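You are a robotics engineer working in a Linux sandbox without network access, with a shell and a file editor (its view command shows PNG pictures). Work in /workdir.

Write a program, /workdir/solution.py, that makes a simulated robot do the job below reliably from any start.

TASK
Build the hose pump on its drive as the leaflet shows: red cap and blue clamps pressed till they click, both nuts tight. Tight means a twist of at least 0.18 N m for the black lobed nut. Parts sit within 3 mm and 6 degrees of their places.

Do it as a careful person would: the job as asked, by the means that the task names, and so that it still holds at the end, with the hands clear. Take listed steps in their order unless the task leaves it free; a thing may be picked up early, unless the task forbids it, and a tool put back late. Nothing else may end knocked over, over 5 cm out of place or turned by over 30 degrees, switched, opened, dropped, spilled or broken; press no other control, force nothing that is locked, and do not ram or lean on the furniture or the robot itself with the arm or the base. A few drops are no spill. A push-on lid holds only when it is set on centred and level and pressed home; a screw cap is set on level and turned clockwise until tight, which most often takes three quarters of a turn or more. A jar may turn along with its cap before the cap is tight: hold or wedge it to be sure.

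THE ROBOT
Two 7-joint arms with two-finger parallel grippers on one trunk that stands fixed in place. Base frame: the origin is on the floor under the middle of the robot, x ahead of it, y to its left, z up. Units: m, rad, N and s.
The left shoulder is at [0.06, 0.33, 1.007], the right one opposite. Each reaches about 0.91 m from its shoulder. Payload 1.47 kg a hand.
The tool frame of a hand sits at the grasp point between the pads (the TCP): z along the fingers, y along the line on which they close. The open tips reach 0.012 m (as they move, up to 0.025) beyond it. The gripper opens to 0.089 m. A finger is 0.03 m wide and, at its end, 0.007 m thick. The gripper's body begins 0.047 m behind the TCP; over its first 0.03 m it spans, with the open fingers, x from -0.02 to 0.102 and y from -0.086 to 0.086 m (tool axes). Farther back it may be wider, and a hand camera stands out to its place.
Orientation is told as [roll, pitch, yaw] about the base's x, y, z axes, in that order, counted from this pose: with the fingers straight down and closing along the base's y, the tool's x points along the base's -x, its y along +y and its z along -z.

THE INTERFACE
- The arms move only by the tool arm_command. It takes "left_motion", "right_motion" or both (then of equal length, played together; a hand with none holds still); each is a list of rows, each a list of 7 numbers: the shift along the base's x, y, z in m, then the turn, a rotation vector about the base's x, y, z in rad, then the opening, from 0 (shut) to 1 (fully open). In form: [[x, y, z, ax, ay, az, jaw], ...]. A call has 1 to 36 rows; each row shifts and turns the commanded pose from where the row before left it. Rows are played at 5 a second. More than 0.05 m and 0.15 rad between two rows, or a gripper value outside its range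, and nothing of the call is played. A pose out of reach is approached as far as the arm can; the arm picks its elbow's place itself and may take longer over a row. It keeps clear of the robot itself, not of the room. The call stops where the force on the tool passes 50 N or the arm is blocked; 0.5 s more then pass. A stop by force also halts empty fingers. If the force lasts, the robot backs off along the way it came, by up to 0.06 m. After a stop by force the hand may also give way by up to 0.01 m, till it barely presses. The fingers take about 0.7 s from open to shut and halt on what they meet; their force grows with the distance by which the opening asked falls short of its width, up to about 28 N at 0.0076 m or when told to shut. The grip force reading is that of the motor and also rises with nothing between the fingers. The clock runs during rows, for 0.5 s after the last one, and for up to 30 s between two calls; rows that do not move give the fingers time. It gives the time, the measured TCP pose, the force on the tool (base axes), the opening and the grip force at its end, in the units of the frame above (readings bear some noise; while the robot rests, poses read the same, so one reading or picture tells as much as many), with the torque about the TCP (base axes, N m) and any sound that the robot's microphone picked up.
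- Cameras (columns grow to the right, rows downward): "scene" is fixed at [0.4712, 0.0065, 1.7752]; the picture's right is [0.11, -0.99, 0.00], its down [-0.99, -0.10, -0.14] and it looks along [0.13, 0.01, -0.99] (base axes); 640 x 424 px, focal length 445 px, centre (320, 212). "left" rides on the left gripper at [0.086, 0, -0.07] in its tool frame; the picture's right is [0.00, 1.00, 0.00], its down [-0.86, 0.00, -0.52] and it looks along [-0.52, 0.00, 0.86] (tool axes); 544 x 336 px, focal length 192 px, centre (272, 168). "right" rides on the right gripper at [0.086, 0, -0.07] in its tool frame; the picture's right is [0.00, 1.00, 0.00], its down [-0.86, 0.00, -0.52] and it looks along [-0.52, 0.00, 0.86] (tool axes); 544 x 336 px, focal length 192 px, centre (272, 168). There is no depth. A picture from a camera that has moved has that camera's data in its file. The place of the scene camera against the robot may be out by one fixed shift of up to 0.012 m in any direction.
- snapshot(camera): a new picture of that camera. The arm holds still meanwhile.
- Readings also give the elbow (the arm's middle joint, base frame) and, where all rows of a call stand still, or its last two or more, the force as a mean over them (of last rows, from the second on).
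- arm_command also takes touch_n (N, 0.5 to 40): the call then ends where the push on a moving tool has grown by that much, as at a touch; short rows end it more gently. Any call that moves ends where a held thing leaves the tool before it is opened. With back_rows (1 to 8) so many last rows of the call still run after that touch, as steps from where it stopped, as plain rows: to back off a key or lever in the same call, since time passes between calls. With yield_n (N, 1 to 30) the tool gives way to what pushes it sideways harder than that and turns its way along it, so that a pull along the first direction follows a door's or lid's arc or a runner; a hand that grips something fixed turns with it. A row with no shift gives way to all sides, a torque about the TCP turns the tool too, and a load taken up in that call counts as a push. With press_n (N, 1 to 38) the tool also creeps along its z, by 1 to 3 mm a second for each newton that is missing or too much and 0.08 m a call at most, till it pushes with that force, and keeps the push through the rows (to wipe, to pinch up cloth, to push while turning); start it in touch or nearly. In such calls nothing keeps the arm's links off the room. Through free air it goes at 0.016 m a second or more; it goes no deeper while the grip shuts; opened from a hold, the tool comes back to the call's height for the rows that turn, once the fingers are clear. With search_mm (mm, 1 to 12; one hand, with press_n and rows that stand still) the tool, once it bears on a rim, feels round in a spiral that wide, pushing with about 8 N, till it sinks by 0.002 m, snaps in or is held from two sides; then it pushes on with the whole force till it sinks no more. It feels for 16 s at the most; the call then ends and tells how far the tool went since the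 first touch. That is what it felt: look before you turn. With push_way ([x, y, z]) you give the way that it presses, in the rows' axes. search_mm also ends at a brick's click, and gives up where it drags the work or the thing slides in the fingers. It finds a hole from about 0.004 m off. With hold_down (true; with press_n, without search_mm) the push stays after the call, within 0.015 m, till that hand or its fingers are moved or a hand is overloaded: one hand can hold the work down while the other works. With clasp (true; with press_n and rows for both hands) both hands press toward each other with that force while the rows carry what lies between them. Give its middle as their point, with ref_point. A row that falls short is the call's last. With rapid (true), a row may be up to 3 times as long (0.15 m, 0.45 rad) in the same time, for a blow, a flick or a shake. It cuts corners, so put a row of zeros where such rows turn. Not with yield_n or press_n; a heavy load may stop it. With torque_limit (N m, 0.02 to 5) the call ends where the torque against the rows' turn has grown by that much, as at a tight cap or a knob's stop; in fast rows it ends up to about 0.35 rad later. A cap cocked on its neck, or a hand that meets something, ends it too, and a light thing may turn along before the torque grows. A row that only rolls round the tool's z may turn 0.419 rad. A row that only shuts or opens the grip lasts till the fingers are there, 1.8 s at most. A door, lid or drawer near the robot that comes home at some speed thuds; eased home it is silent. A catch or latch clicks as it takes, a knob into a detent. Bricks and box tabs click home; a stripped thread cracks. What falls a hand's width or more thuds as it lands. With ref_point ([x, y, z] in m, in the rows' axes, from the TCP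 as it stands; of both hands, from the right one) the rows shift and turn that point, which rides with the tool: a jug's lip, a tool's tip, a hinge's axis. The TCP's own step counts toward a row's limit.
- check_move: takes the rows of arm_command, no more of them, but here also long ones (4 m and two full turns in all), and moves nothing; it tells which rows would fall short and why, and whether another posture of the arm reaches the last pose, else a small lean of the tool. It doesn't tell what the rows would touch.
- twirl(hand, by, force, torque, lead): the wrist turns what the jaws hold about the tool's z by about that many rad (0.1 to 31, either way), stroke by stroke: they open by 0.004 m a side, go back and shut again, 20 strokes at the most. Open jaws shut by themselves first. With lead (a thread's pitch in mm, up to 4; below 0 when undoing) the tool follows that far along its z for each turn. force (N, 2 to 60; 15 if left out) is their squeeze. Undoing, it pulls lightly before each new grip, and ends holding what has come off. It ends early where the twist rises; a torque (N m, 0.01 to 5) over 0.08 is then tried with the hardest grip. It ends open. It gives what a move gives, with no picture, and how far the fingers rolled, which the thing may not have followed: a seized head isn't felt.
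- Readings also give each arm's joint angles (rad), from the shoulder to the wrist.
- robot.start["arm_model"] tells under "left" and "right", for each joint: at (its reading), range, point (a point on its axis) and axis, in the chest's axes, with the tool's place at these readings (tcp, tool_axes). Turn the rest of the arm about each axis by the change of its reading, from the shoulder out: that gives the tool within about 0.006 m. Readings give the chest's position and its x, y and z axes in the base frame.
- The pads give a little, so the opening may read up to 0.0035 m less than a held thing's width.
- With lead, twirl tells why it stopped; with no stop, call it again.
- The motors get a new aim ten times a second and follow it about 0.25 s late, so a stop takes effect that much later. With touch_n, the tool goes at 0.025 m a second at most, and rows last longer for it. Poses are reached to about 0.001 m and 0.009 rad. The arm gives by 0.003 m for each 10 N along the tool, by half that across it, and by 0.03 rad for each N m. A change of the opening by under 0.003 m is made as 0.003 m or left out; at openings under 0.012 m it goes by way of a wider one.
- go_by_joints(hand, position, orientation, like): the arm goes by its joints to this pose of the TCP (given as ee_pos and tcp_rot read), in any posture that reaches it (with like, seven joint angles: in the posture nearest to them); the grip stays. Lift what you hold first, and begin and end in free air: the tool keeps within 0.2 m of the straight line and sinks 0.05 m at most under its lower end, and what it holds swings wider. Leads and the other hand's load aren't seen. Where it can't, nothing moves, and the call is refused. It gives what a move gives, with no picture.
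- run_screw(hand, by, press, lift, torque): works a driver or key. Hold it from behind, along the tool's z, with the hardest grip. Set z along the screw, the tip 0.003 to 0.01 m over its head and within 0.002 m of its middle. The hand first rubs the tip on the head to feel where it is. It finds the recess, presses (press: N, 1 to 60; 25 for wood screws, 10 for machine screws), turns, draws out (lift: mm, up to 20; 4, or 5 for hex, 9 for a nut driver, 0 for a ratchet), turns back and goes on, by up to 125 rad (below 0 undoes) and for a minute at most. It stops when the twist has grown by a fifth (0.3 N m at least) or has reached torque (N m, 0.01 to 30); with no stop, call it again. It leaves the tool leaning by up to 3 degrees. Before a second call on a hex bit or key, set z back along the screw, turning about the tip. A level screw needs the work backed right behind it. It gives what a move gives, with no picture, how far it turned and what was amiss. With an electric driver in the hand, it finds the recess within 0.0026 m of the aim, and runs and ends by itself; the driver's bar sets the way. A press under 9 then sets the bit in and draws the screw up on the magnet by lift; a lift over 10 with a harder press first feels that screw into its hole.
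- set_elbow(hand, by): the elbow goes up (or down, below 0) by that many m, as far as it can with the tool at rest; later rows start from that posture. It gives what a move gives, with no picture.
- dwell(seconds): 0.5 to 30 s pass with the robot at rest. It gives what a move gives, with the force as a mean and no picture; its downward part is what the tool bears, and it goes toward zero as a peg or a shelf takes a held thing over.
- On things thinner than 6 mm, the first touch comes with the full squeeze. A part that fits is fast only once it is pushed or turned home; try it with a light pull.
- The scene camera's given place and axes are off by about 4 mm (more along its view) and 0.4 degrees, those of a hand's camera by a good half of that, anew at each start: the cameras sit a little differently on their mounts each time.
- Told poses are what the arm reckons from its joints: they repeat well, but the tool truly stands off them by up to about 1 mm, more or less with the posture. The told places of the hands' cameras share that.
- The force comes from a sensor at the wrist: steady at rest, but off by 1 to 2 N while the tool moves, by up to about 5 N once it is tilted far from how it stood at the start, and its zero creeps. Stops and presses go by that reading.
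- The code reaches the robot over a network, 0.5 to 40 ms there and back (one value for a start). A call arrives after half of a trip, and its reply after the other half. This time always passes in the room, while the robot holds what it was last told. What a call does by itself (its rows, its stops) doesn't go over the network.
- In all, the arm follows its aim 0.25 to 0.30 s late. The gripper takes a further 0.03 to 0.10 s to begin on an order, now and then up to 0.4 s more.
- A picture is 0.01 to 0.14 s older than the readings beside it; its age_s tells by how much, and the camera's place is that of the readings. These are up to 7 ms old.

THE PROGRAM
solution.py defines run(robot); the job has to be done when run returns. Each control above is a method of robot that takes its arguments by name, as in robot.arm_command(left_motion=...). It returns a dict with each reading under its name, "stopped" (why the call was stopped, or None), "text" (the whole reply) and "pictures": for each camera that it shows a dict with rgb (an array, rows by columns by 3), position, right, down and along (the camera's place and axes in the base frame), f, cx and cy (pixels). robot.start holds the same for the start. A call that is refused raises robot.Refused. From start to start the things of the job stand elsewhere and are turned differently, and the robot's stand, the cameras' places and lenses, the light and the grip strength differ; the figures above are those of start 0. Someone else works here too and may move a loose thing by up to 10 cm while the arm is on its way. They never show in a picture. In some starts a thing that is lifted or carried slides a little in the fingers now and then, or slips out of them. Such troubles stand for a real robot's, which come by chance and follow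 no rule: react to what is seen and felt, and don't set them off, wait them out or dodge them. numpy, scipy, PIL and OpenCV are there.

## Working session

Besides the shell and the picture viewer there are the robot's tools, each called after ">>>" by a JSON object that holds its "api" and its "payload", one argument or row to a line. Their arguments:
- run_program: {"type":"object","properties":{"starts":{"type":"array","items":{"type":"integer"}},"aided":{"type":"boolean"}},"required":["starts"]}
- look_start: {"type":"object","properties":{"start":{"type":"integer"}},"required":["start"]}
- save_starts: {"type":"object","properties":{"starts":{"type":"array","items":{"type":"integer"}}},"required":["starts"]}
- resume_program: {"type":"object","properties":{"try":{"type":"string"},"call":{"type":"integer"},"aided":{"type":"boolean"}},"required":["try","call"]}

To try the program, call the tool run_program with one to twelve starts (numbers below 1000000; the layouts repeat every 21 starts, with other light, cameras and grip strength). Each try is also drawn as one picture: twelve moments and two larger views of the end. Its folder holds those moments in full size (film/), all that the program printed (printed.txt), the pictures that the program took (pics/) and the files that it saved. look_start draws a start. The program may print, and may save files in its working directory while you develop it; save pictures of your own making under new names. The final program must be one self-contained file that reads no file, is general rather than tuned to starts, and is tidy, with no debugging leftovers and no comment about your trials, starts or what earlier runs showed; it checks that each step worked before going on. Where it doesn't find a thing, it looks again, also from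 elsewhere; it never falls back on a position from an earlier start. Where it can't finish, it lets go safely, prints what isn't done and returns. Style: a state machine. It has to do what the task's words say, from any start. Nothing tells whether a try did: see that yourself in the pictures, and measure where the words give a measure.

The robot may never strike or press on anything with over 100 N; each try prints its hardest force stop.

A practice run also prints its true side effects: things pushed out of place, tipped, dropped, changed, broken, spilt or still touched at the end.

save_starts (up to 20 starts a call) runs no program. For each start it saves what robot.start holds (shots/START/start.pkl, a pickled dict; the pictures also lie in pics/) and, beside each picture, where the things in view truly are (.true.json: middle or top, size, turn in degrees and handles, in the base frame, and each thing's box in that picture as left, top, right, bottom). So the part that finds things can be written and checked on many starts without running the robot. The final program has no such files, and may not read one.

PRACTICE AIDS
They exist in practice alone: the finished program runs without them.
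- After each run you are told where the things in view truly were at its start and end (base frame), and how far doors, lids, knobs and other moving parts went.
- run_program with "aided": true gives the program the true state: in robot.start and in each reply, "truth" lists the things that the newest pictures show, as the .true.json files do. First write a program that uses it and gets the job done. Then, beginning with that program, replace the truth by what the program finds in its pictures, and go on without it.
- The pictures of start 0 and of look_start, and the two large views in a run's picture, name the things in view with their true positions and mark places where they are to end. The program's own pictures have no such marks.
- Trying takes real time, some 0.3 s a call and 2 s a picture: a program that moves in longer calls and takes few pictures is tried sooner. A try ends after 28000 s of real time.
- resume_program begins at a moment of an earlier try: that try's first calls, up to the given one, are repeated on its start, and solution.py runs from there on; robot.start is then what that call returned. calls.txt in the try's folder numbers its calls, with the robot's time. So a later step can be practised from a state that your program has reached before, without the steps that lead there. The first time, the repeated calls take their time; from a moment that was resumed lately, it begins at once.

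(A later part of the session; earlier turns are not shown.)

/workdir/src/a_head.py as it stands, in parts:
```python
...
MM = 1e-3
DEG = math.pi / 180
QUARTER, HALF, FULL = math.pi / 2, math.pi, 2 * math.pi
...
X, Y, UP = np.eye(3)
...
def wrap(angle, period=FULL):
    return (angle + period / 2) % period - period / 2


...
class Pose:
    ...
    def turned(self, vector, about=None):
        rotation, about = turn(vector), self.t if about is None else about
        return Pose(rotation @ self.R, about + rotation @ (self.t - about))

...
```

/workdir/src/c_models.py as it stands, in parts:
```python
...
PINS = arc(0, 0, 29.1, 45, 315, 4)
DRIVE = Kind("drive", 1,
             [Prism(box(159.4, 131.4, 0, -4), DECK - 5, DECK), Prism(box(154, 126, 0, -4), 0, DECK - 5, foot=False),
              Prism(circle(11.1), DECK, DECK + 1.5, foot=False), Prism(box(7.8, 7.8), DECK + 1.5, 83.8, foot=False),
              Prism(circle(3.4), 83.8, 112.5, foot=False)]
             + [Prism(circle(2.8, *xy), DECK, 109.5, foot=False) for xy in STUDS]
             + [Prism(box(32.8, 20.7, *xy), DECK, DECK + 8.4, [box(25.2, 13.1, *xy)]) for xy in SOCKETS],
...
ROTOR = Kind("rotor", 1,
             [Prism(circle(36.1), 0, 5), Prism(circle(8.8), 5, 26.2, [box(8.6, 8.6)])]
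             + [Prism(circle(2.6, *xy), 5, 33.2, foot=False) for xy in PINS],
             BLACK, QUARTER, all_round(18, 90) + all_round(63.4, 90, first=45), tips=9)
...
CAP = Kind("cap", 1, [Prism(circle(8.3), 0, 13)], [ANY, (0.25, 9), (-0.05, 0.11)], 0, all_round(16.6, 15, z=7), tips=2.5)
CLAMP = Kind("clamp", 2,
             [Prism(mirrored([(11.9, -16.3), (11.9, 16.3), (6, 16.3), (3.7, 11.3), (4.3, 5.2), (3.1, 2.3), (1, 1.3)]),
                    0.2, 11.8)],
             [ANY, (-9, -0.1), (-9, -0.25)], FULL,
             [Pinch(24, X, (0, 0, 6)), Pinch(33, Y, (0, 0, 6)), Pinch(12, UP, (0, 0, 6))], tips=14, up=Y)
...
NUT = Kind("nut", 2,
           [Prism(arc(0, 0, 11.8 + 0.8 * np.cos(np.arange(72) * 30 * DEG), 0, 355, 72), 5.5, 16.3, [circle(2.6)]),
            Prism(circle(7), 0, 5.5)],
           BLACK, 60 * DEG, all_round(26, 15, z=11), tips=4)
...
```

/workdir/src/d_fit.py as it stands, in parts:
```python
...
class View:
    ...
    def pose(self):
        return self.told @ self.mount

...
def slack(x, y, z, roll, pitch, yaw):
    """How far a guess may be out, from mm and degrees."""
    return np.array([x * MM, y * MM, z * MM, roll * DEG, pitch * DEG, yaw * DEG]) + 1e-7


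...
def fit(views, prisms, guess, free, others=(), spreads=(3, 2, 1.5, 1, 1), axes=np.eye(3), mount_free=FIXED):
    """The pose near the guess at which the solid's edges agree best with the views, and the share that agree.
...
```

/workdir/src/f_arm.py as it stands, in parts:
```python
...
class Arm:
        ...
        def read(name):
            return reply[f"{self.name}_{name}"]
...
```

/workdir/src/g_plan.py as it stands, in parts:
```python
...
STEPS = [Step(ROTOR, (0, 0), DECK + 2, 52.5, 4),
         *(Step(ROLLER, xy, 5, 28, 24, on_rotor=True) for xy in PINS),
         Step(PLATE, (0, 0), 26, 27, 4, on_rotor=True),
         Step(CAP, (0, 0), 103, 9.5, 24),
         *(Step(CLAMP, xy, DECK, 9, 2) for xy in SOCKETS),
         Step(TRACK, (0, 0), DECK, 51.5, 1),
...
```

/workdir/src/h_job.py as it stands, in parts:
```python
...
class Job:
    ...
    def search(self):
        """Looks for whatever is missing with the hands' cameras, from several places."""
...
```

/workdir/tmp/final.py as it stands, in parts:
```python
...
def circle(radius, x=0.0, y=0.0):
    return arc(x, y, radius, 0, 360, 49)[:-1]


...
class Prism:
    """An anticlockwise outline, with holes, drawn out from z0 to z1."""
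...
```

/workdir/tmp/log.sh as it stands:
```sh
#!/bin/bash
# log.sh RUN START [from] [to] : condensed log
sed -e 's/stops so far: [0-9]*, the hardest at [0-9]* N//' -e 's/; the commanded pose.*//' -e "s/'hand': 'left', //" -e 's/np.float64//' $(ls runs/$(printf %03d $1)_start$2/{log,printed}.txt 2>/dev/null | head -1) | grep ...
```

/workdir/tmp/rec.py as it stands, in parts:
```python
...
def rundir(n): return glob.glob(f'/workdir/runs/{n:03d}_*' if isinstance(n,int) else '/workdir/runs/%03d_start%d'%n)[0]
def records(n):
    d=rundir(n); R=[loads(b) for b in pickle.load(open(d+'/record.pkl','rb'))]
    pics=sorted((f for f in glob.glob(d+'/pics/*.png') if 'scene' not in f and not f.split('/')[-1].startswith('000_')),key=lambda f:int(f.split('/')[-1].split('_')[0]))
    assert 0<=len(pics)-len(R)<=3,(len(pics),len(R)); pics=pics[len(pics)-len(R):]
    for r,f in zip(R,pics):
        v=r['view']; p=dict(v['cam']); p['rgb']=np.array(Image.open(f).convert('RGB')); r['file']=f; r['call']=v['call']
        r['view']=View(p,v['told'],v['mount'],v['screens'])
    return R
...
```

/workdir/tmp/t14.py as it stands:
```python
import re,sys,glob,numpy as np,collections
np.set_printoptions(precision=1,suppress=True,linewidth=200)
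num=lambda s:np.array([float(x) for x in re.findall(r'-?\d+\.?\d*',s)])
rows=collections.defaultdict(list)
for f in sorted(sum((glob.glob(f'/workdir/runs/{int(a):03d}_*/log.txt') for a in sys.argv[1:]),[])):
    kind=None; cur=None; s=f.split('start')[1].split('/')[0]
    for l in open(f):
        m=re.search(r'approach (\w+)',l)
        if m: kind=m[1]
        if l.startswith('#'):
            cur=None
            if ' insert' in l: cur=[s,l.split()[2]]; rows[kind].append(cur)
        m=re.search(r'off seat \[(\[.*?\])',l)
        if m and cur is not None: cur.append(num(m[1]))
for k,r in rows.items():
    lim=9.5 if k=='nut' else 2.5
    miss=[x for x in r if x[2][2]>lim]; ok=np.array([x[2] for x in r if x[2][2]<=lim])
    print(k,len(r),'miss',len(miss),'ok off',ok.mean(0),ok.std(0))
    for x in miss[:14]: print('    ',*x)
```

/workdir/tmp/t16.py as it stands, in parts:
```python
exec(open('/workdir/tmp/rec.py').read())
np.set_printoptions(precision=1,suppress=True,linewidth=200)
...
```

View /workdir/runs/021_start111/film.png

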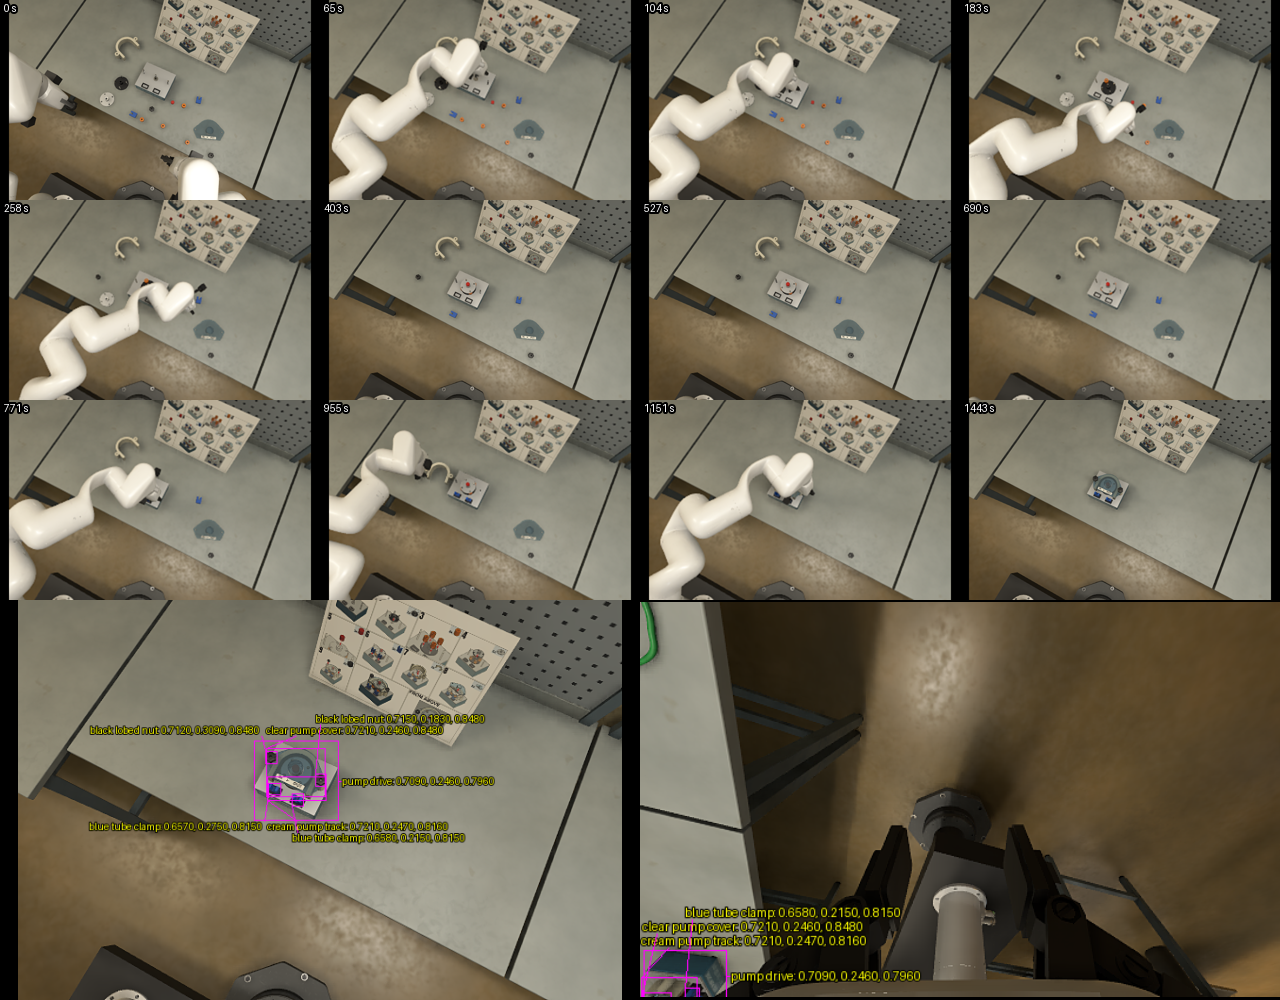

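```bash
cd /workdir; python tmp/t14.py 21 | cut -c1-200; grep -h "went since" runs/021_start101/log.txt | head -3 | cut -c1-600
```

```text
rotor 12 miss 0 ok off [ 0.4 -0.1 -0. ] [0.3 0.2 0.9]
roller 48 miss 15 ok off [ 0.3 -0.2  0.6] [0.4 0.3 0.9]
     101 99 [-0.2  0.1 25.3] [-1.5  0.  -0.8]
     101 120 [ 0.4  0.1 23.5] [-0.1  5.2 -4. ]
     102 131 [ 0.1 -0.  25.2] [-1.4 -0.1 -0.9]
     103 73 [-0.8  0.3 25.1] [-2.7  0.3 -1.2]
     104 93 [ 0.2 -0.3 25.6] [-0.7 -1.1 -0.6]
     105 118 [-0.5 -0.1 25.8] [-3.1 -1.2 -0.5]
     105 156 [ 0.7 -0.2 25.8] [-3.5  2.5 -0.3]
     107 93 [-0.1  0.2 26.6] [-2.6 -0.9  0.2]
     108 152 [1.  0.5 3.5] [-0.1 -0.6  2.7] [ 0.5 -0.2  2.7]
     109 79 [-0.  -0.2 24.6] [-1.4  1.  -2.6]
     109 114 [ 0.8 -0.5 24.7] [-1.6 -2.2 -3. ]
     109 154 [ 0.3 -0.9  5.1] [-1.2 -3.7 -0.7]
     110 78 [-0.6 -0.3 26.6] [-1.7  0.3 -0.5]
     110 99 [-0.1 -0.7 25.8] [ 0.1 -1.8  0.3]
plate 26 miss 17 ok off [ 0.2 -0.2  1.3] [0.2 0.2 0.7]
     101 141 [ 0.4 -0.9  8.9] [ 1.7 -1.   8.2] [ 1.7 -1.   8.2]
     101 174 [ 0.4 -0.3  8.5] [-0.4 -0.7  8.3] [-0.1 -0.9  8.3]
     101 208 [ 0.6 -0.2  8.7] [ 1.3 -0.5  8.3] [ 1.3 -0.7  8.3]
     101 242 [ 0.5 -0.3  8.5] [ 0.9 -0.3  8.1] [ 0.9 -0.4  8.1]
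     101 276 [ 0.7 -0.2  8.8] [ 1.6 -0.7  8.7] [ 1.6 -0.7  8.7]
     104 154 [-0.1  0.5 25.4] [-1.8  1.1  0.3]
     105 177 [ 0.2  0.4 25.4] [-0.4  0.8  7. ] [-0.4  0.8  7. ]
     105 211 [-0.2 -0.4  8.1] [-1.6  0.6  7.7] [-1.5  0.5  7.6]
     105 245 [0.  0.5 7.9] [-1.3  0.6  7.6] [-1.1  0.3  7.6]
     105 279 [ 0.1 -0.   8.2] [-1.8  0.9  7.8] [-1.3  0.7  7.7]
     105 313 [ 0.1 -0.4 25.5] [-2.1  1.   7.9] [-1.6  0.8  7.9]
     105 347 [-0. -0.  8.] [-1.6  1.2  7.7] [-1.2  0.9  7.7]
     105 381 [0.  0.5 8. ] [-1.8  1.1  7.2] [-1.5  0.9  7.2]
     105 415 [-0.1  0.5 25.3] [-0.9  0.1  7.5] [-0.9  0.1  7.5]
cap 11 miss 7 ok off [ 0.1 -0.3  1.3] [0.1 0.1 0.1]
     102 222 [-0.3  0.2  7.5] [-0.9 -0.2  1.6]
     103 210 [0.3 0.3 5.3] [-1.3  0.2 -1.3]
     104 193 [0.4 0.1 8.2] [-0.3  0.2  1.7]
     107 174 [-0.3  0.2  3. ] [-1.7  0.8  0.6]
     108 211 [-0.2 -0.1  8.9] [-1.6  0.   2.7] [-1.6 -0.1  2.7]
     110 232 [ 0.1 -0.3  7.3] [-1.3  0.6  1. ]
     111 202 [0.  0.  7.1] [-0.7  0.1  0. ]
clamp 21 miss 12 ok off [ 0.2 -0.1  1.2] [0.3 0.3 0.3]
     101 383 [0.2 0.3 6.5] [-1.   0.2  1.2]
     102 282 [ 0.4 -0.1  7.7] [-0.2 -0.   2.5]
     103 324 [ 0.  -0.3  4.6] [-1.5  0.1 -0.7]
     104 236 [ 0.3 -1.   7. ] [-0.4 -0.3  1.1]
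     106 297 [-0.5 -0.7  7.1] [-0.3  0.1  1.2]
     107 253 [-0.1  0.2  3.2] [-0.9  0.2  1.7]
     108 258 [-0.3  0.7  8.2] [-0.5  1.1  1.2]
     108 295 [0.2 0.6 2.7] [-0.9  1.8  2.9] [-0.9  1.6  3. ]
     109 253 [ 0.2 -0.1  5.8] [-1.   0.  -0.2]
     110 276 [-0.3  0.8  3.4] [-1.5  0.8  1.9]
     110 322 [-0.1  0.7  6.8] [0.1 1.1 1.2]
     111 414 [-0.1  0.8  7.2] [-2.1 -0.2  2.3]
track 10 miss 1 ok off [0.3 0.1 0. ] [0.3 0.4 0.9]
     108 322 [-0.3 -0.4 39.2] [-2.4 -0.8  1.6]
cover 10 miss 1 ok off [ 0.2 -0.2  0.8] [0.2 0.3 0.8]
     108 359 [ 0.4 -0.5  2.9] [-0.5 -0.1  2.1]
nut 29 miss 11 ok off [-0.1  0.1  7.4] [0.3 0.3 1.1]
     103 725 [-0.4  0.2 13.9]
     108 380 [-0.   0.3 11.1]
     108 411 [-0.9  0.6 10.5]
     108 443 [-0.3 -0.3 11.6]
     108 475 [ 0.1  0.6 11.5]
     108 507 [ 0.4 -0.2 11.8]
     108 539 [-0.4  1.  10.3]
     108 571 [-0.7  0.4 10.8]
     108 603 [ 0.2  0.6 11.3]
     108 635 [-0.5  0.3 10.9]
     108 667 [-0.2  0.5 11.2]
   [101] 190s l 5 {'press_n': 12, 'search_mm': 3} p=[640.1 209.9 835.2] F=[0.3 0.  0.6] Tz=-0.01 w=19.7 the left tool went since the first touch: [-0.0019, -0.0002, -0.0007] | stopped in row 5 (left hand): it sank and bears again, or is held from two sides; the commanded pose is now the measured one
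   [122] 230s l 5 {'press_n': 12, 'search_mm': 3} p=[682.3 198.4 834.9] F=[-0.7 -1.4  1.4] Tz=-0.02 w=19.2 the left tool went since the first touch: [-0.0009, 0.0061, -0.027] | stopped in row 5 (left hand): it sank and bears again, or is held from two sides; the commanded pose is now the measured one
   [143] 266s l 5 {'press_n': 12, 'search_mm': 3} p=[666.8 223.4 863.5] F=[-0.4  0.2  0.7] Tz=-0.01 w=22.1 the left tool went since the first touch: [0.0013, 0.0, -0.0005] | stopped in row 5 (left hand): it sank and bears again, or is held from two sides; the commanded pose is now the measured one
```

```bash
cd /workdir; cat > tmp/t17.py <<'EOF'
exec(open('/workdir/tmp/rec.py').read())
np.set_printoptions(precision=1,suppress=True,linewidth=200)
def rotor_solid(n):
    return ROTOR.prisms+[Prism(circle(9.75,*xy),5,24.3,[circle(3.3,*xy)]) for xy in PINS[:n]]
for s in map(int,sys.argv[1:]):
    R=records((21,s)); groups=[]
    for r in R:
        if r['state']=='align' and r['step'].on_rotor:
            if groups and r['call']-groups[-1][-1]['call']<4: groups[-1].append(r)
            else: groups.append([r])
    for g in groups[:9]:
        r=g[-1]; n=STEPS.index(r['step'])-1; drive=[t for t in r['things'] if t.kind is DRIVE][0]; rot=[t for t in r['things'] if t.kind is ROTOR][0]
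        nominal=drive.pose@STEPS[0].seats[0]; views=[x['view'] for x in g]; t0=time.time()
        P=[p for p in rotor_solid(0)]
        k0=round(wrap(rot.pose.yaw-nominal.yaw)/QUARTER)
        base=nominal.turned(UP*k0*QUARTER)
        res=[fit(views,rotor_solid(n),base.turned(UP*a*DEG),slack(.5,.5,.3,0,0,6),[drive.solid],(3,2,1.5,1,1)) for a in (-12,-6,0,6,12)]
        print(s,r['call'],r['step'].kind.name,n,'was',round(wrap(rot.pose.yaw-base.yaw)/DEG,1),' '.join(f"{wrap(p.yaw-base.yaw)/DEG:.1f}:{q:.2f}" for p,q in res),(max(res,key=lambda t:t[1])[0].t-base.t)/MM,round(time.time()-t0,1))
EOF
python tmp/t17.py 101 105 109 100
```

```text
101 58 roller 0 was 1.3 -7.9:0.56 1.1:0.69 1.3:0.70 1.6:0.69 10.6:0.54 [ 0.2 -0.3 -1. ] 0.2
101 78 roller 1 was 1.5 -9.1:0.46 -1.9:0.52 2.0:0.66 2.1:0.66 12.1:0.46 [ 0.4  0.1 -0.8] 0.3
101 98 roller 2 was -0.6 -11.0:0.40 0.2:0.65 0.5:0.65 0.9:0.65 12.6:0.40 [ 0.3 -0.5 -0.5] 0.3
101 119 roller 3 was -1.5 -11.4:0.35 -0.9:0.64 -0.7:0.64 -0.5:0.63 11.3:0.37 [ 0.1  0.  -0.3] 0.3
101 140 plate 4 was -4.8 -10.8:0.23 -4.6:0.31 3.7:0.58 3.7:0.58 10.7:0.32 [ 0.2 -0.  -0.2] 0.4
101 173 plate 4 was -6.3 -10.7:0.26 -5.3:0.30 3.3:0.58 3.4:0.58 11.0:0.33 [ 0.3 -0.  -0.5] 0.4
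101 207 plate 4 was -6.1 -10.9:0.26 -4.9:0.32 3.2:0.58 3.3:0.58 11.4:0.34 [ 0.3 -0.1 -0.6] 0.4
101 241 plate 4 was -6.1 -11.3:0.26 -5.3:0.31 2.6:0.57 2.7:0.57 12.1:0.32 [ 0.3 -0.1 -0.4] 0.4
101 275 plate 4 was -6.0 -11.0:0.26 -5.6:0.32 2.7:0.57 2.8:0.57 11.1:0.32 [ 0.2 -0.1 -0.5] 0.4
105 58 roller 0 was 0.5 -10.0:0.60 -1.0:0.72 0.5:0.76 1.3:0.76 11.1:0.60 [-0.   0.1 -0.4] 0.2
105 78 roller 1 was 0.1 -10.5:0.51 -0.1:0.70 0.2:0.71 0.5:0.71 12.2:0.50 [ 0.6 -0.1 -0.1] 0.3
105 117 roller 2 was 0.5 -11.3:0.46 0.1:0.71 0.4:0.73 0.7:0.73 10.7:0.46 [ 0.8 -0.5 -0.4] 0.3
105 155 roller 3 was -4.5 -5.3:0.70 -4.6:0.76 -4.5:0.75 4.9:0.42 9.2:0.40 [ 0.7 -0.1  0.1] 0.3
105 176 plate 4 was -9.8 -9.8:0.38 -6.2:0.38 3.2:0.68 3.5:0.68 12.6:0.39 [ 0.1 -0.4 -0. ] 0.4
105 210 plate 4 was -10.0 -9.3:0.38 -5.8:0.38 3.4:0.69 3.5:0.69 12.6:0.38 [ 0.2 -0.1 -0.1] 0.4
105 244 plate 4 was -8.7 -8.6:0.39 -4.8:0.38 4.6:0.68 4.7:0.68 6.4:0.57 [ 0.2 -0.2 -0.1] 0.4
105 278 plate 4 was -8.9 -8.7:0.38 -5.2:0.38 4.6:0.69 4.8:0.68 5.8:0.62 [ 0.3 -0.2  0.2] 0.4
105 312 plate 4 was -8.8 -8.6:0.36 -5.0:0.39 4.7:0.69 4.9:0.70 5.9:0.61 [ 0.2 -0.1  0.2] 0.4
109 58 roller 0 was -0.3 -10.1:0.53 -0.2:0.68 -0.2:0.68 -0.0:0.69 10.1:0.54 [ 0.6  0.3 -1.8] 0.2
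109 78 roller 1 was -0.5 -11.0:0.45 -0.4:0.66 -0.3:0.67 0.2:0.64 11.9:0.44 [ 0.3  0.2 -2. ] 0.3
109 113 roller 2 was -1.6 -11.2:0.38 -1.4:0.60 -1.3:0.60 4.5:0.40 11.3:0.37 [ 0.2 -0.2 -1.6] 0.3
109 153 roller 3 was -0.7 -10.3:0.30 -0.2:0.65 -0.0:0.66 0.2:0.65 10.0:0.31 [ 0.5  0.2 -1.7] 0.3
109 174 plate 4 was -4.6 -8.0:0.40 -5.5:0.53 -5.0:0.48 6.0:0.25 13.5:0.21 [ 0.5 -0.2 -1.6] 0.4
100 154 roller 0 was -0.3 -9.6:0.60 -0.8:0.75 -0.2:0.76 0.5:0.75 9.7:0.60 [ 0.  -0.1 -0.9] 0.3
100 174 roller 1 was -0.8 -11.1:0.49 -0.8:0.72 -0.7:0.72 0.7:0.63 10.2:0.47 [ 0.3 -0.4 -0.9] 0.3
100 194 roller 2 was 0.8 -10.6:0.39 -0.2:0.65 0.4:0.67 0.4:0.67 11.8:0.43 [-0.  -0.1 -0.4] 0.3
100 234 roller 3 was 1.7 -10.4:0.37 0.4:0.65 1.2:0.70 1.2:0.70 11.9:0.42 [ 0.3 -0.3 -0.5] 0.3
100 272 plate 4 was 1.0 -11.7:0.35 0.8:0.67 0.9:0.67 1.1:0.67 12.2:0.35 [-0.1 -0.4 -0.2] 0.3
```

```bash
cd /workdir; cat > tmp/t18.py <<'EOF'
exec(open('/workdir/tmp/rec.py').read())
import re
np.set_printoptions(precision=1,suppress=True,linewidth=200)
num=lambda s:np.array([float(x) for x in re.findall(r'-?\d+\.?\d*',s)])
out=[]
for s in map(int,sys.argv[1:]):
    R=records((21,s)); L=open(rundir((21,s))+'/log.txt').read().split('\n'); ins=[]
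    for i,l in enumerate(L):
        if l.startswith('#') and ' insert' in l:
            off=[num(re.search(r'off seat \[(\[.*?\])',x)[1])[2] for x in L[i+1:i+4] if 'off seat' in x]
            ins.append((int(l.split()[2]),off[0]))
    row=[]
    for call,h in ins:
        al=[r for r in R if r['state']=='align' and call-12<r['call']<=call]; ap=[r for r in R if r['state']=='approach' and r['call']<call][-2:]
        kind=al[-1]['step'].kind
        if h>(9.5 if kind is NUT else 4) and not (kind is NUT and s==108) or kind in (CAP,CLAMP): continue
        things=al[-1]['things']; d=[t for t in things if t.kind is DRIVE][0]
        p,q=fit([r['view'] for r in al],*d.solid,slack(4,4,3,0,0,4),[t.solid for t in things if t is not d],(2,1.5,1,1,1))
        t=ap[-1]['thing']; p2,q2=fit([r['view'] for r in ap],*t.solid,slack(4,4,3,0,0,4),[o.solid for o in ap[-1]['things'] if o is not t],(4,3,2,1.5,1,1,1))
        row.append(f"{kind.name[:3]} h{h-(7.4 if kind is NUT else 0):.1f} d{(p.t[2]-d.pose.t[2])/MM:.1f} p{(p2.t[2]-t.pose.t[2])/MM:.1f}")
        out.append((s,kind.name,h,(p.t[2]-d.pose.t[2])/MM,(p2.t[2]-t.pose.t[2])/MM,*t.pose.t[:2],*d.pose.t[:2]))
    print(s,' | '.join(row[:10]),flush=True)
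pickle.dump(out,open(f'/workdir/tmp/h{sys.argv[1]}.pkl','wb'))
EOF
python tmp/t18.py 100 101 102 103 104 105 & python tmp/t18.py 106 107 108 109 110 111; wait
```

```text
106 rot h0.3 d-0.1 p-0.7 | rol h-0.1 d-0.1 p0.5 | rol h0.4 d-0.1 p0.3 | rol h0.1 d0.0 p0.1 | rol h-0.1 d-0.2 p0.7 | pla h1.2 d0.1 p0.7 | tra h0.4 d-0.1 p0.3 | cov h1.4 d-0.6 p1.0 | nut h-0.4 d-0.7 p0.9 | nut h1.4 d-0.0 p0.5
100 rot h-0.3 d-0.2 p-0.8 | rol h0.3 d-0.5 p0.1 | rol h-0.0 d-0.6 p-0.4 | rol h0.1 d-0.2 p0.0 | rol h0.4 d-0.6 p0.1 | pla h0.6 d-0.5 p0.2 | tra h-0.5 d-0.9 p-0.4 | cov h0.9 d-0.6 p0.1 | nut h-0.6 d-0.9 p0.1 | nut h-0.5 d-0.2 p-0.2
101 rot h0.0 d-0.4 p-0.9 | rol h0.2 d-0.7 p0.2 | rol h0.0 d-0.9 p0.0 | pla h0.9 d-0.6 p0.4
107 rot h0.7 d0.5 p0.3 | rol h0.7 d0.7 p1.2 | rol h1.0 d0.4 p1.1 | rol h2.4 d0.8 p1.1 | pla h1.7 d0.6 p1.7 | tra h1.3 d0.2 p1.4 | cov h0.3 d-1.5 p-0.6 | nut h-1.8 d-1.7 p-1.8 | nut h2.0 d0.6 p1.4
102 rot h-0.5 d-0.3 p-0.9 | rol h0.0 d-0.6 p0.4 | rol h0.0 d-0.4 p0.1 | rol h0.0 d-0.3 p0.4 | pla h1.1 d-0.2 p1.0 | tra h-0.4 d-0.3 p0.1 | cov h0.8 d-0.6 p0.8 | nut h2.0 d-0.5 p0.4 | nut h-0.5 d0.2 p1.1
108 rot h1.7 d1.5 p1.4 | rol h1.6 d1.6 p1.8 | rol h2.5 d1.4 p2.6 | rol h2.5 d1.7 p2.1 | rol h3.5 d2.2 p3.0 | pla h2.8 d1.4 p2.1 | cov h2.9 d0.7 p2.4 | nut h3.7 d1.4 p2.5 | nut h3.1 d1.3 p2.2 | nut h4.2 d1.3 p2.4
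103 rot h-0.0 d-0.1 p-0.7 | rol h0.2 d-0.2 p0.3 | rol h-0.0 d0.0 p0.4 | rol h-0.2 d0.1 p0.3 | pla h1.7 d-0.1 p1.2 | tra h-2.0 d-1.8 p-2.0 | cov h-0.7 d-1.8 p-1.2 | nut h-0.8 d-2.1 p-1.6 | nut h-0.4 d-1.9 p-1.9
109 rot h-2.2 d-1.5 p-2.0 | rol h-0.2 d-1.7 p-1.2 | pla h-0.1 d-2.4 p-0.8 | tra h0.3 d-1.4 p-1.4 | cov h-0.4 d-1.8 p-0.5 | nut h-1.4 d-1.6 p-1.2 | nut h-0.3 d-2.0 p-0.7
104 rot h-0.4 d-0.4 p-0.7 | rol h1.4 d-0.6 p0.5 | rol h0.2 d-0.5 p-0.2 | rol h0.1 d-0.5 p0.4 | tra h0.1 d-0.5 p0.3 | cov h1.7 d-0.8 p0.9 | nut h-0.6 d-0.6 p0.5 | nut h0.1 d-0.7 p0.4
110 rot h0.3 d0.2 p0.1 | rol h1.9 d0.3 p0.9 | rol h2.3 d0.2 p1.2 | pla h2.1 d0.1 p2.0 | tra h0.3 d-0.2 p0.6 | cov h1.4 d0.2 p1.3 | nut h1.9 d0.5 p1.2 | nut h-0.1 d0.0 p1.3
105 rot h0.1 d-0.7 p-0.4 | rol h-0.1 d-0.3 p0.1 | rol h1.1 d-0.3 p0.5
111 rot h0.3 d-0.3 p0.1 | rol h0.2 d-0.1 p0.9 | rol h1.0 d0.0 p0.8 | rol h-0.0 d-0.1 p0.8 | pla h2.3 d-0.0 p1.4 | tra h0.4 d-0.2 p0.7 | cov h1.6 d-0.4 p1.1 | nut h-0.5 d-0.1 p0.6 | nut h1.3 d0.0 p0.8
```

```bash
cd /workdir; tmp/log.sh 21 108 | grep -v "^#.*\(grasp\|leave\|survey\|search\|take_stock\|measure_drive\)" | sed -n '1,75p' | cut -c1-170; tmp/log.sh 21 108 | grep -A16 -m2 "approach nut" | cut -c1-170
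```

```text
      mount [[-0.18 -0.08  1.77] [0.06 0.06 0.09]]
      drive (596.0 232.2 740.0 y-173.8) 0.80 moved [[ 0.26 -1.    0.  ] [0.   0.   0.05]] TRUE[-0.7 -0.9 -0.2] tilt 0
#5 call 9 t=24 approach rotor (813.8 122.5 740.0 y50.6) left tilt 30 twist 21 -> (630.1 390.0 740.0 y-15.0)
      refine (813.0 121.6 740.0 y50.6) 0.71 TRUE[-0.  -0.6 -0.6] tilt 0
   [16] 46s l 11 {'touch_n': 6} p=[811.5 121.4 774.2] F=[ 1.3 -0.1 -0.8] Tz=-0.03 w=78.9 
#7 call 17 t=48 set_down 
      hold  [ 0.79 -0.15 -1.11] [-0.17 -0.1  -0.24] TRUE[2.1 0.8 0.6] tilt 0
   [21] 58s l 15 {'touch_n': 3} p=[629.7 391.2 774.4] F=[ 1.4 -0.1  0.3] Tz=-0.03 w=63.9 TOUCH 13
#9 call 23 t=61 approach rotor (630.6 389.8 740.0 y-15.0) left tilt 0 twist -21 -> seat
      refine (631.0 388.8 740.0 y-15.0) 0.76 TRUE[ 0.  -0.8 -0.6] tilt 0
   [29] 75s l 11 {'touch_n': 6} p=[631.6 388.9 773.7] F=[ 0.6  0.3 -0.2] Tz=0.00 w=33.6 
#11 call 30 t=76 align 
      hold SLID [ 0.37  0.17 -1.61] [ 0.44 -0.53 -0.03] TRUE[-0.7  1.5  0.6] tilt 1
      hold  [-0.15 -0.09 -0.08] [-0.12  0.39  0.59] TRUE[-1.   1.   1.4] tilt 0
      hold  [-0.16  0.03  0.09] [ 0.01  0.   -0.09] TRUE[-1.3  0.9  1.5] tilt 0
#12 call 39 t=87 insert 
   [40] 94s l 30 {'touch_n': 5} p=[596.8 232.3 833.8] F=[0.5 0.  0.2] Tz=0.00 w=17.9 TOUCH 30
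      off seat [[0.36 0.14 1.7 ] [-0.3   0.05  0.32]]
      seated True [[0.42 0.02 1.75] [ 0.06  0.31 -0.16]] 0.61 height 1.7 TRUE[-1.  -1.  -0.6] tilt 0
#15 call 43 t=98 approach roller (729.4 316.1 740.0 y0.8) left tilt 0 twist 2 -> seat
      refine (728.5 315.1 740.0 y-0.1) 0.86 TRUE[-0.5 -1.1  0.3] tilt 0
   [49] 109s l 10 {'touch_n': 6} p=[728.3 314.8 769.5] F=[0.6 0.1 0.3] Tz=-0.01 w=36.1 
#17 call 50 t=110 align 
      hold SLID [-1.42 -0.1  -2.03] [ 0.04  1.28 -0.51] TRUE[-1.7 -0.7 -0.9] tilt 0
      hold  [ 0. -0.  0.] [-0. -0. -0.] TRUE[-0.9 -0.2  2.1] tilt 1
      hold  [ 0. -0.  0.] [-0. -0. -0.] TRUE[-0.8  0.   1.9] tilt 1
#18 call 59 t=121 insert 
   [60] 126s l 22 {'touch_n': 5} p=[615.2 256.  834.5] F=[1.  0.3 0.6] Tz=0.00 w=19.6 TOUCH 22
      off seat [[-0.03 -0.29  1.57] [ 0.06 -0.04 -0.1 ]]
      seated True [[0.24 0.13 2.84] [-0.11 -0.4  -0.28]] 0.62 height 1.6 TRUE[-0.3 -1.6  0.3] tilt 0
#21 call 63 t=130 approach roller (771.8 278.2 740.0 y1.1) left tilt 0 twist 5 -> seat
      refine (772.5 278.8 740.0 y-0.1) 0.87 TRUE[-0.5 -1.8  0.3] tilt 0
   [69] 142s l 10 {'touch_n': 6} p=[771.8 279.4 769.3] F=[0.7 0.2 0.2] Tz=0.00 w=35.7 
#23 call 70 t=144 align 
      hold SLID [-0.33  0.16 -2.07] [ 0.46  0.64 -0.06] TRUE[-0.   0.8  0.4] tilt 0
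      hold  [-0. -0. -0.] [ 0.  0. -0.] TRUE[0.5 1.5 2. ] tilt 1
      hold  [ 0. -0.  0.] [ 0.  0. -0.] TRUE[0.2 1.3 2.6] tilt 0
#24 call 79 t=155 insert 
   [80] 159s l 21 {'touch_n': 5} p=[573.9 250.  834.9] F=[0.4 0.5 0.4] Tz=0.00 w=19.1 TOUCH 20
      off seat [[0.05 0.04 2.47] [0.03 0.23 0.08]]
      seated True [[-0.03  0.22  2.16] [ 0.08 -0.02 -0.8 ]] 0.60 height 2.5 TRUE[-0.7 -0.6  0.3] tilt 0
#27 call 83 t=163 approach roller (721.4 7.4 740.0 y1.9) left tilt 10 twist -2 -> (540.0 -100.0 740.0 y-0.0)
      refine (720.1 7.5 740.0 y0.8) 0.83 TRUE[-1.1 -1.5  0.3] tilt 0
   [90] 176s l 10 {'touch_n': 6} p=[718.8   8.  772.4] F=[ 0.9  0.3 -0.1] Tz=-0.03 w=35.2 
#29 call 91 t=177 set_down 
      hold SLID [-0.05  0.02 -1.96] [0.14 2.9  0.27] TRUE[-0.1  1.1 -0.4] tilt 0
   [95] 185s l 15 {'touch_n': 3} p=[540.3 -99.9 772.7] F=[0.9 0.7 0.6] Tz=-0.03 w=19.6 TOUCH 12
#31 call 97 t=188 approach roller (540.2 -100.0 740.0 y-0.0) left tilt 0 twist -3 -> seat
      refine (541.0 -100.2 740.0 y-4.7) 0.84 TRUE[-1.  -0.8  0.3] tilt 0
   [103] 200s l 11 {'touch_n': 6} p=[ 541.1 -100.1  770.5] F=[0.5 0.2 0.1] Tz=-0.01 w=35.7 
#33 call 104 t=201 align 
      hold SLID [-0.37  0.06 -2.29] [0.29 0.88 0.24] TRUE[-1.1  0.1 -0.6] tilt 0
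      hold  [-0. -0. -0.] [-0.  0.  0.] TRUE[-0.5  0.8  2.6] tilt 1
      hold  [-0. -0. -0.] [-0.  0.  0.] TRUE[-0.3  0.3  2.6] tilt 1
#34 call 113 t=214 insert 
   [114] 218s l 21 {'touch_n': 5} p=[578.  209.3 835.8] F=[0.3 0.6 1.1] Tz=0.01 w=20.0 TOUCH 21
      off seat [[-0.35 -0.3   2.5 ] [0.47 0.24 0.15]]
   [115] 227s l 5 {'press_n': 12, 'search_mm': 3} p=[577.3 208.7 834.8] F=[0.5 0.9 1.2] Tz=0.00 w=20.0 the left tool went since the first touch: [-0.0011, -0.0001, -0.000
      off seat [[-1.05 -0.9   1.5 ] [ 1.25 -1.03  0.33]]
      seated True [[0.05 0.   2.39] [ 0.12 -0.28 -0.17]] 0.49 height 1.5 TRUE[ 0.1 -0.1  0.4] tilt 0
#37 call 118 t=230 approach roller (535.3 -250.1 740.0 y-0.9) right tilt 0 twist 5 -> (540.0 -120.0 740.0 y15.0)
      refine (533.2 -250.0 740.0 y-0.1) 0.82 TRUE[-0.2 -0.   0.4] tilt 0
      mount [[-2.02  2.55  1.08] [-0.04 -0.03  0.04]]
   [127] 251s r 10 {'touch_n': 6} p=[ 533.3 -249.7  769.9] F=[ 1.  -0.3  0.1] Tz=0.00 w=35.2 
#39 call 128 t=252 set_down 
      hold  [-0. -0. -0.] [0. 0. 0.] TRUE[-0.5  0.3 -0.7] tilt 0
   [132] 260s r 15 {'touch_n': 3} p=[ 540.3 -119.4  770.3] F=[ 0.8 -0.2  0.3] Tz=-0.01 w=20.0 TOUCH 15
#41 call 134 t=263 approach roller (540.2 -119.7 740.0 y15.0) left tilt 0 twist -2 -> seat
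      refine (541.2 -119.6 740.0 y10.8) 0.84 TRUE[-1.2 -0.4  0.3] tilt 0
   [142] 283s l 10 {'touch_n': 6} p=[ 540.3 -119.9  770.7] F=[0.8 0.5 0.2] Tz=-0.01 w=36.1 
#43 call 143 t=284 align 
      hold SLID [ 0.53 -0.05 -3.91] [ 0.19  1.45 -0.07] TRUE[ 0.1  1.3 -0.4] tilt 1
      hold  [-0.  0. -0.] [ 0. -0. -0.] TRUE[-0.3  1.3  3.5] tilt 1
      hold  [-0.  0. -0.] [ 0. -0. -0.] TRUE[-0.7  0.7  3.6] tilt 1
#44 call 152 t=297 insert 
#106 call 364 t=766 approach nut (537.6 -0.6 740.0 y44.3) left tilt 0 twist 4 -> seat
      refine (539.8 -1.0 740.0 y44.5) 0.80 TRUE[-0.9 -1.1 -0.2] tilt 0
#107 call 368 t=771 grasp 
   [370] 775s l 10 {'touch_n': 6} p=[539.7  -0.7 768.5] F=[0.5 0.7 1.4] Tz=-0.01 w=42.3 
#108 call 371 t=776 align 
      hold SLID [-1.78  0.08 -1.06] [ 0.37 -0.01  0.68] TRUE[-0.2  1.1 -0. ] tilt 0
      hold  [-0.  0. -0.] [ 0. -0.  0.] TRUE[2.4 0.6 0.7] tilt 0
      hold  [-0.  0. -0.] [0. 0. 0.] TRUE[2.3 1.  0.6] tilt 0
#109 call 380 t=788 insert 
   [381] 790s l 16 {'touch_n': 5} p=[533.4 224.3 877.6] F=[0.4 0.9 1.4] Tz=-0.02 w=25.3 TOUCH 7
      off seat [[-0.01  0.33 11.06] [-0.01  0.03 -0.08]]
#110 call 381 t=790 withdraw 
Setback: the nut did not go into its seat.
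#111 call 382 t=792 recover 
#112 call 383 t=793 set_down 
      hold  [ 0. -0.  0.] [-0. -0.  0.] TRUE[1.5 1.4 1.2] tilt 0
   [387] 802s l 15 {'touch_n': 3} p=[542.   -1.1 768.6] F=[0.6 0.8 1.4] Tz=-0.01 w=25.3 TOUCH 14
--
#119 call 395 t=822 approach nut (541.5 -1.8 740.0 y45.1) left tilt 0 twist 5 -> seat
      refine (541.6 -1.1 740.0 y44.8) 0.78 TRUE[-1.6 -0.9 -0.2] tilt 0
#120 call 399 t=833 grasp 
   [401] 837s l 10 {'touch_n': 6} p=[541.9  -1.6 768.5] F=[0.7 0.4 1.2] Tz=-0.01 w=42.3 
#121 call 402 t=839 align 
      hold  [-1.67  0.06 -0.83] [-0.02 -0.13  0.57] TRUE[1.3 0.5 0.1] tilt 1
      hold  [-0. -0. -0.] [-0.  0. -0.] TRUE[1.9 0.6 1.2] tilt 0
      hold  [-0.  0. -0.] [0. 0. 0.] TRUE[2.2 0.5 1. ] tilt 0
#122 call 411 t=850 insert 
   [412] 852s l 16 {'touch_n': 5} p=[532.8 224.  877.1] F=[0.7 0.8 1.6] Tz=-0.01 w=25.3 TOUCH 8
      off seat [[-0.91  0.62 10.48] [-0.24  0.33  0.35]]
#123 call 412 t=852 withdraw 
Setback: the nut did not go into its seat.
#124 call 413 t=854 recover 
      truth black lobed nut [0.533, 0.223, 0.895] 1
#125 call 414 t=856 set_down 
      hold  [ 0. -0.  0.] [-0. -0. -0.] TRUE[ 1.4  1.3 -0.1] tilt 0
```

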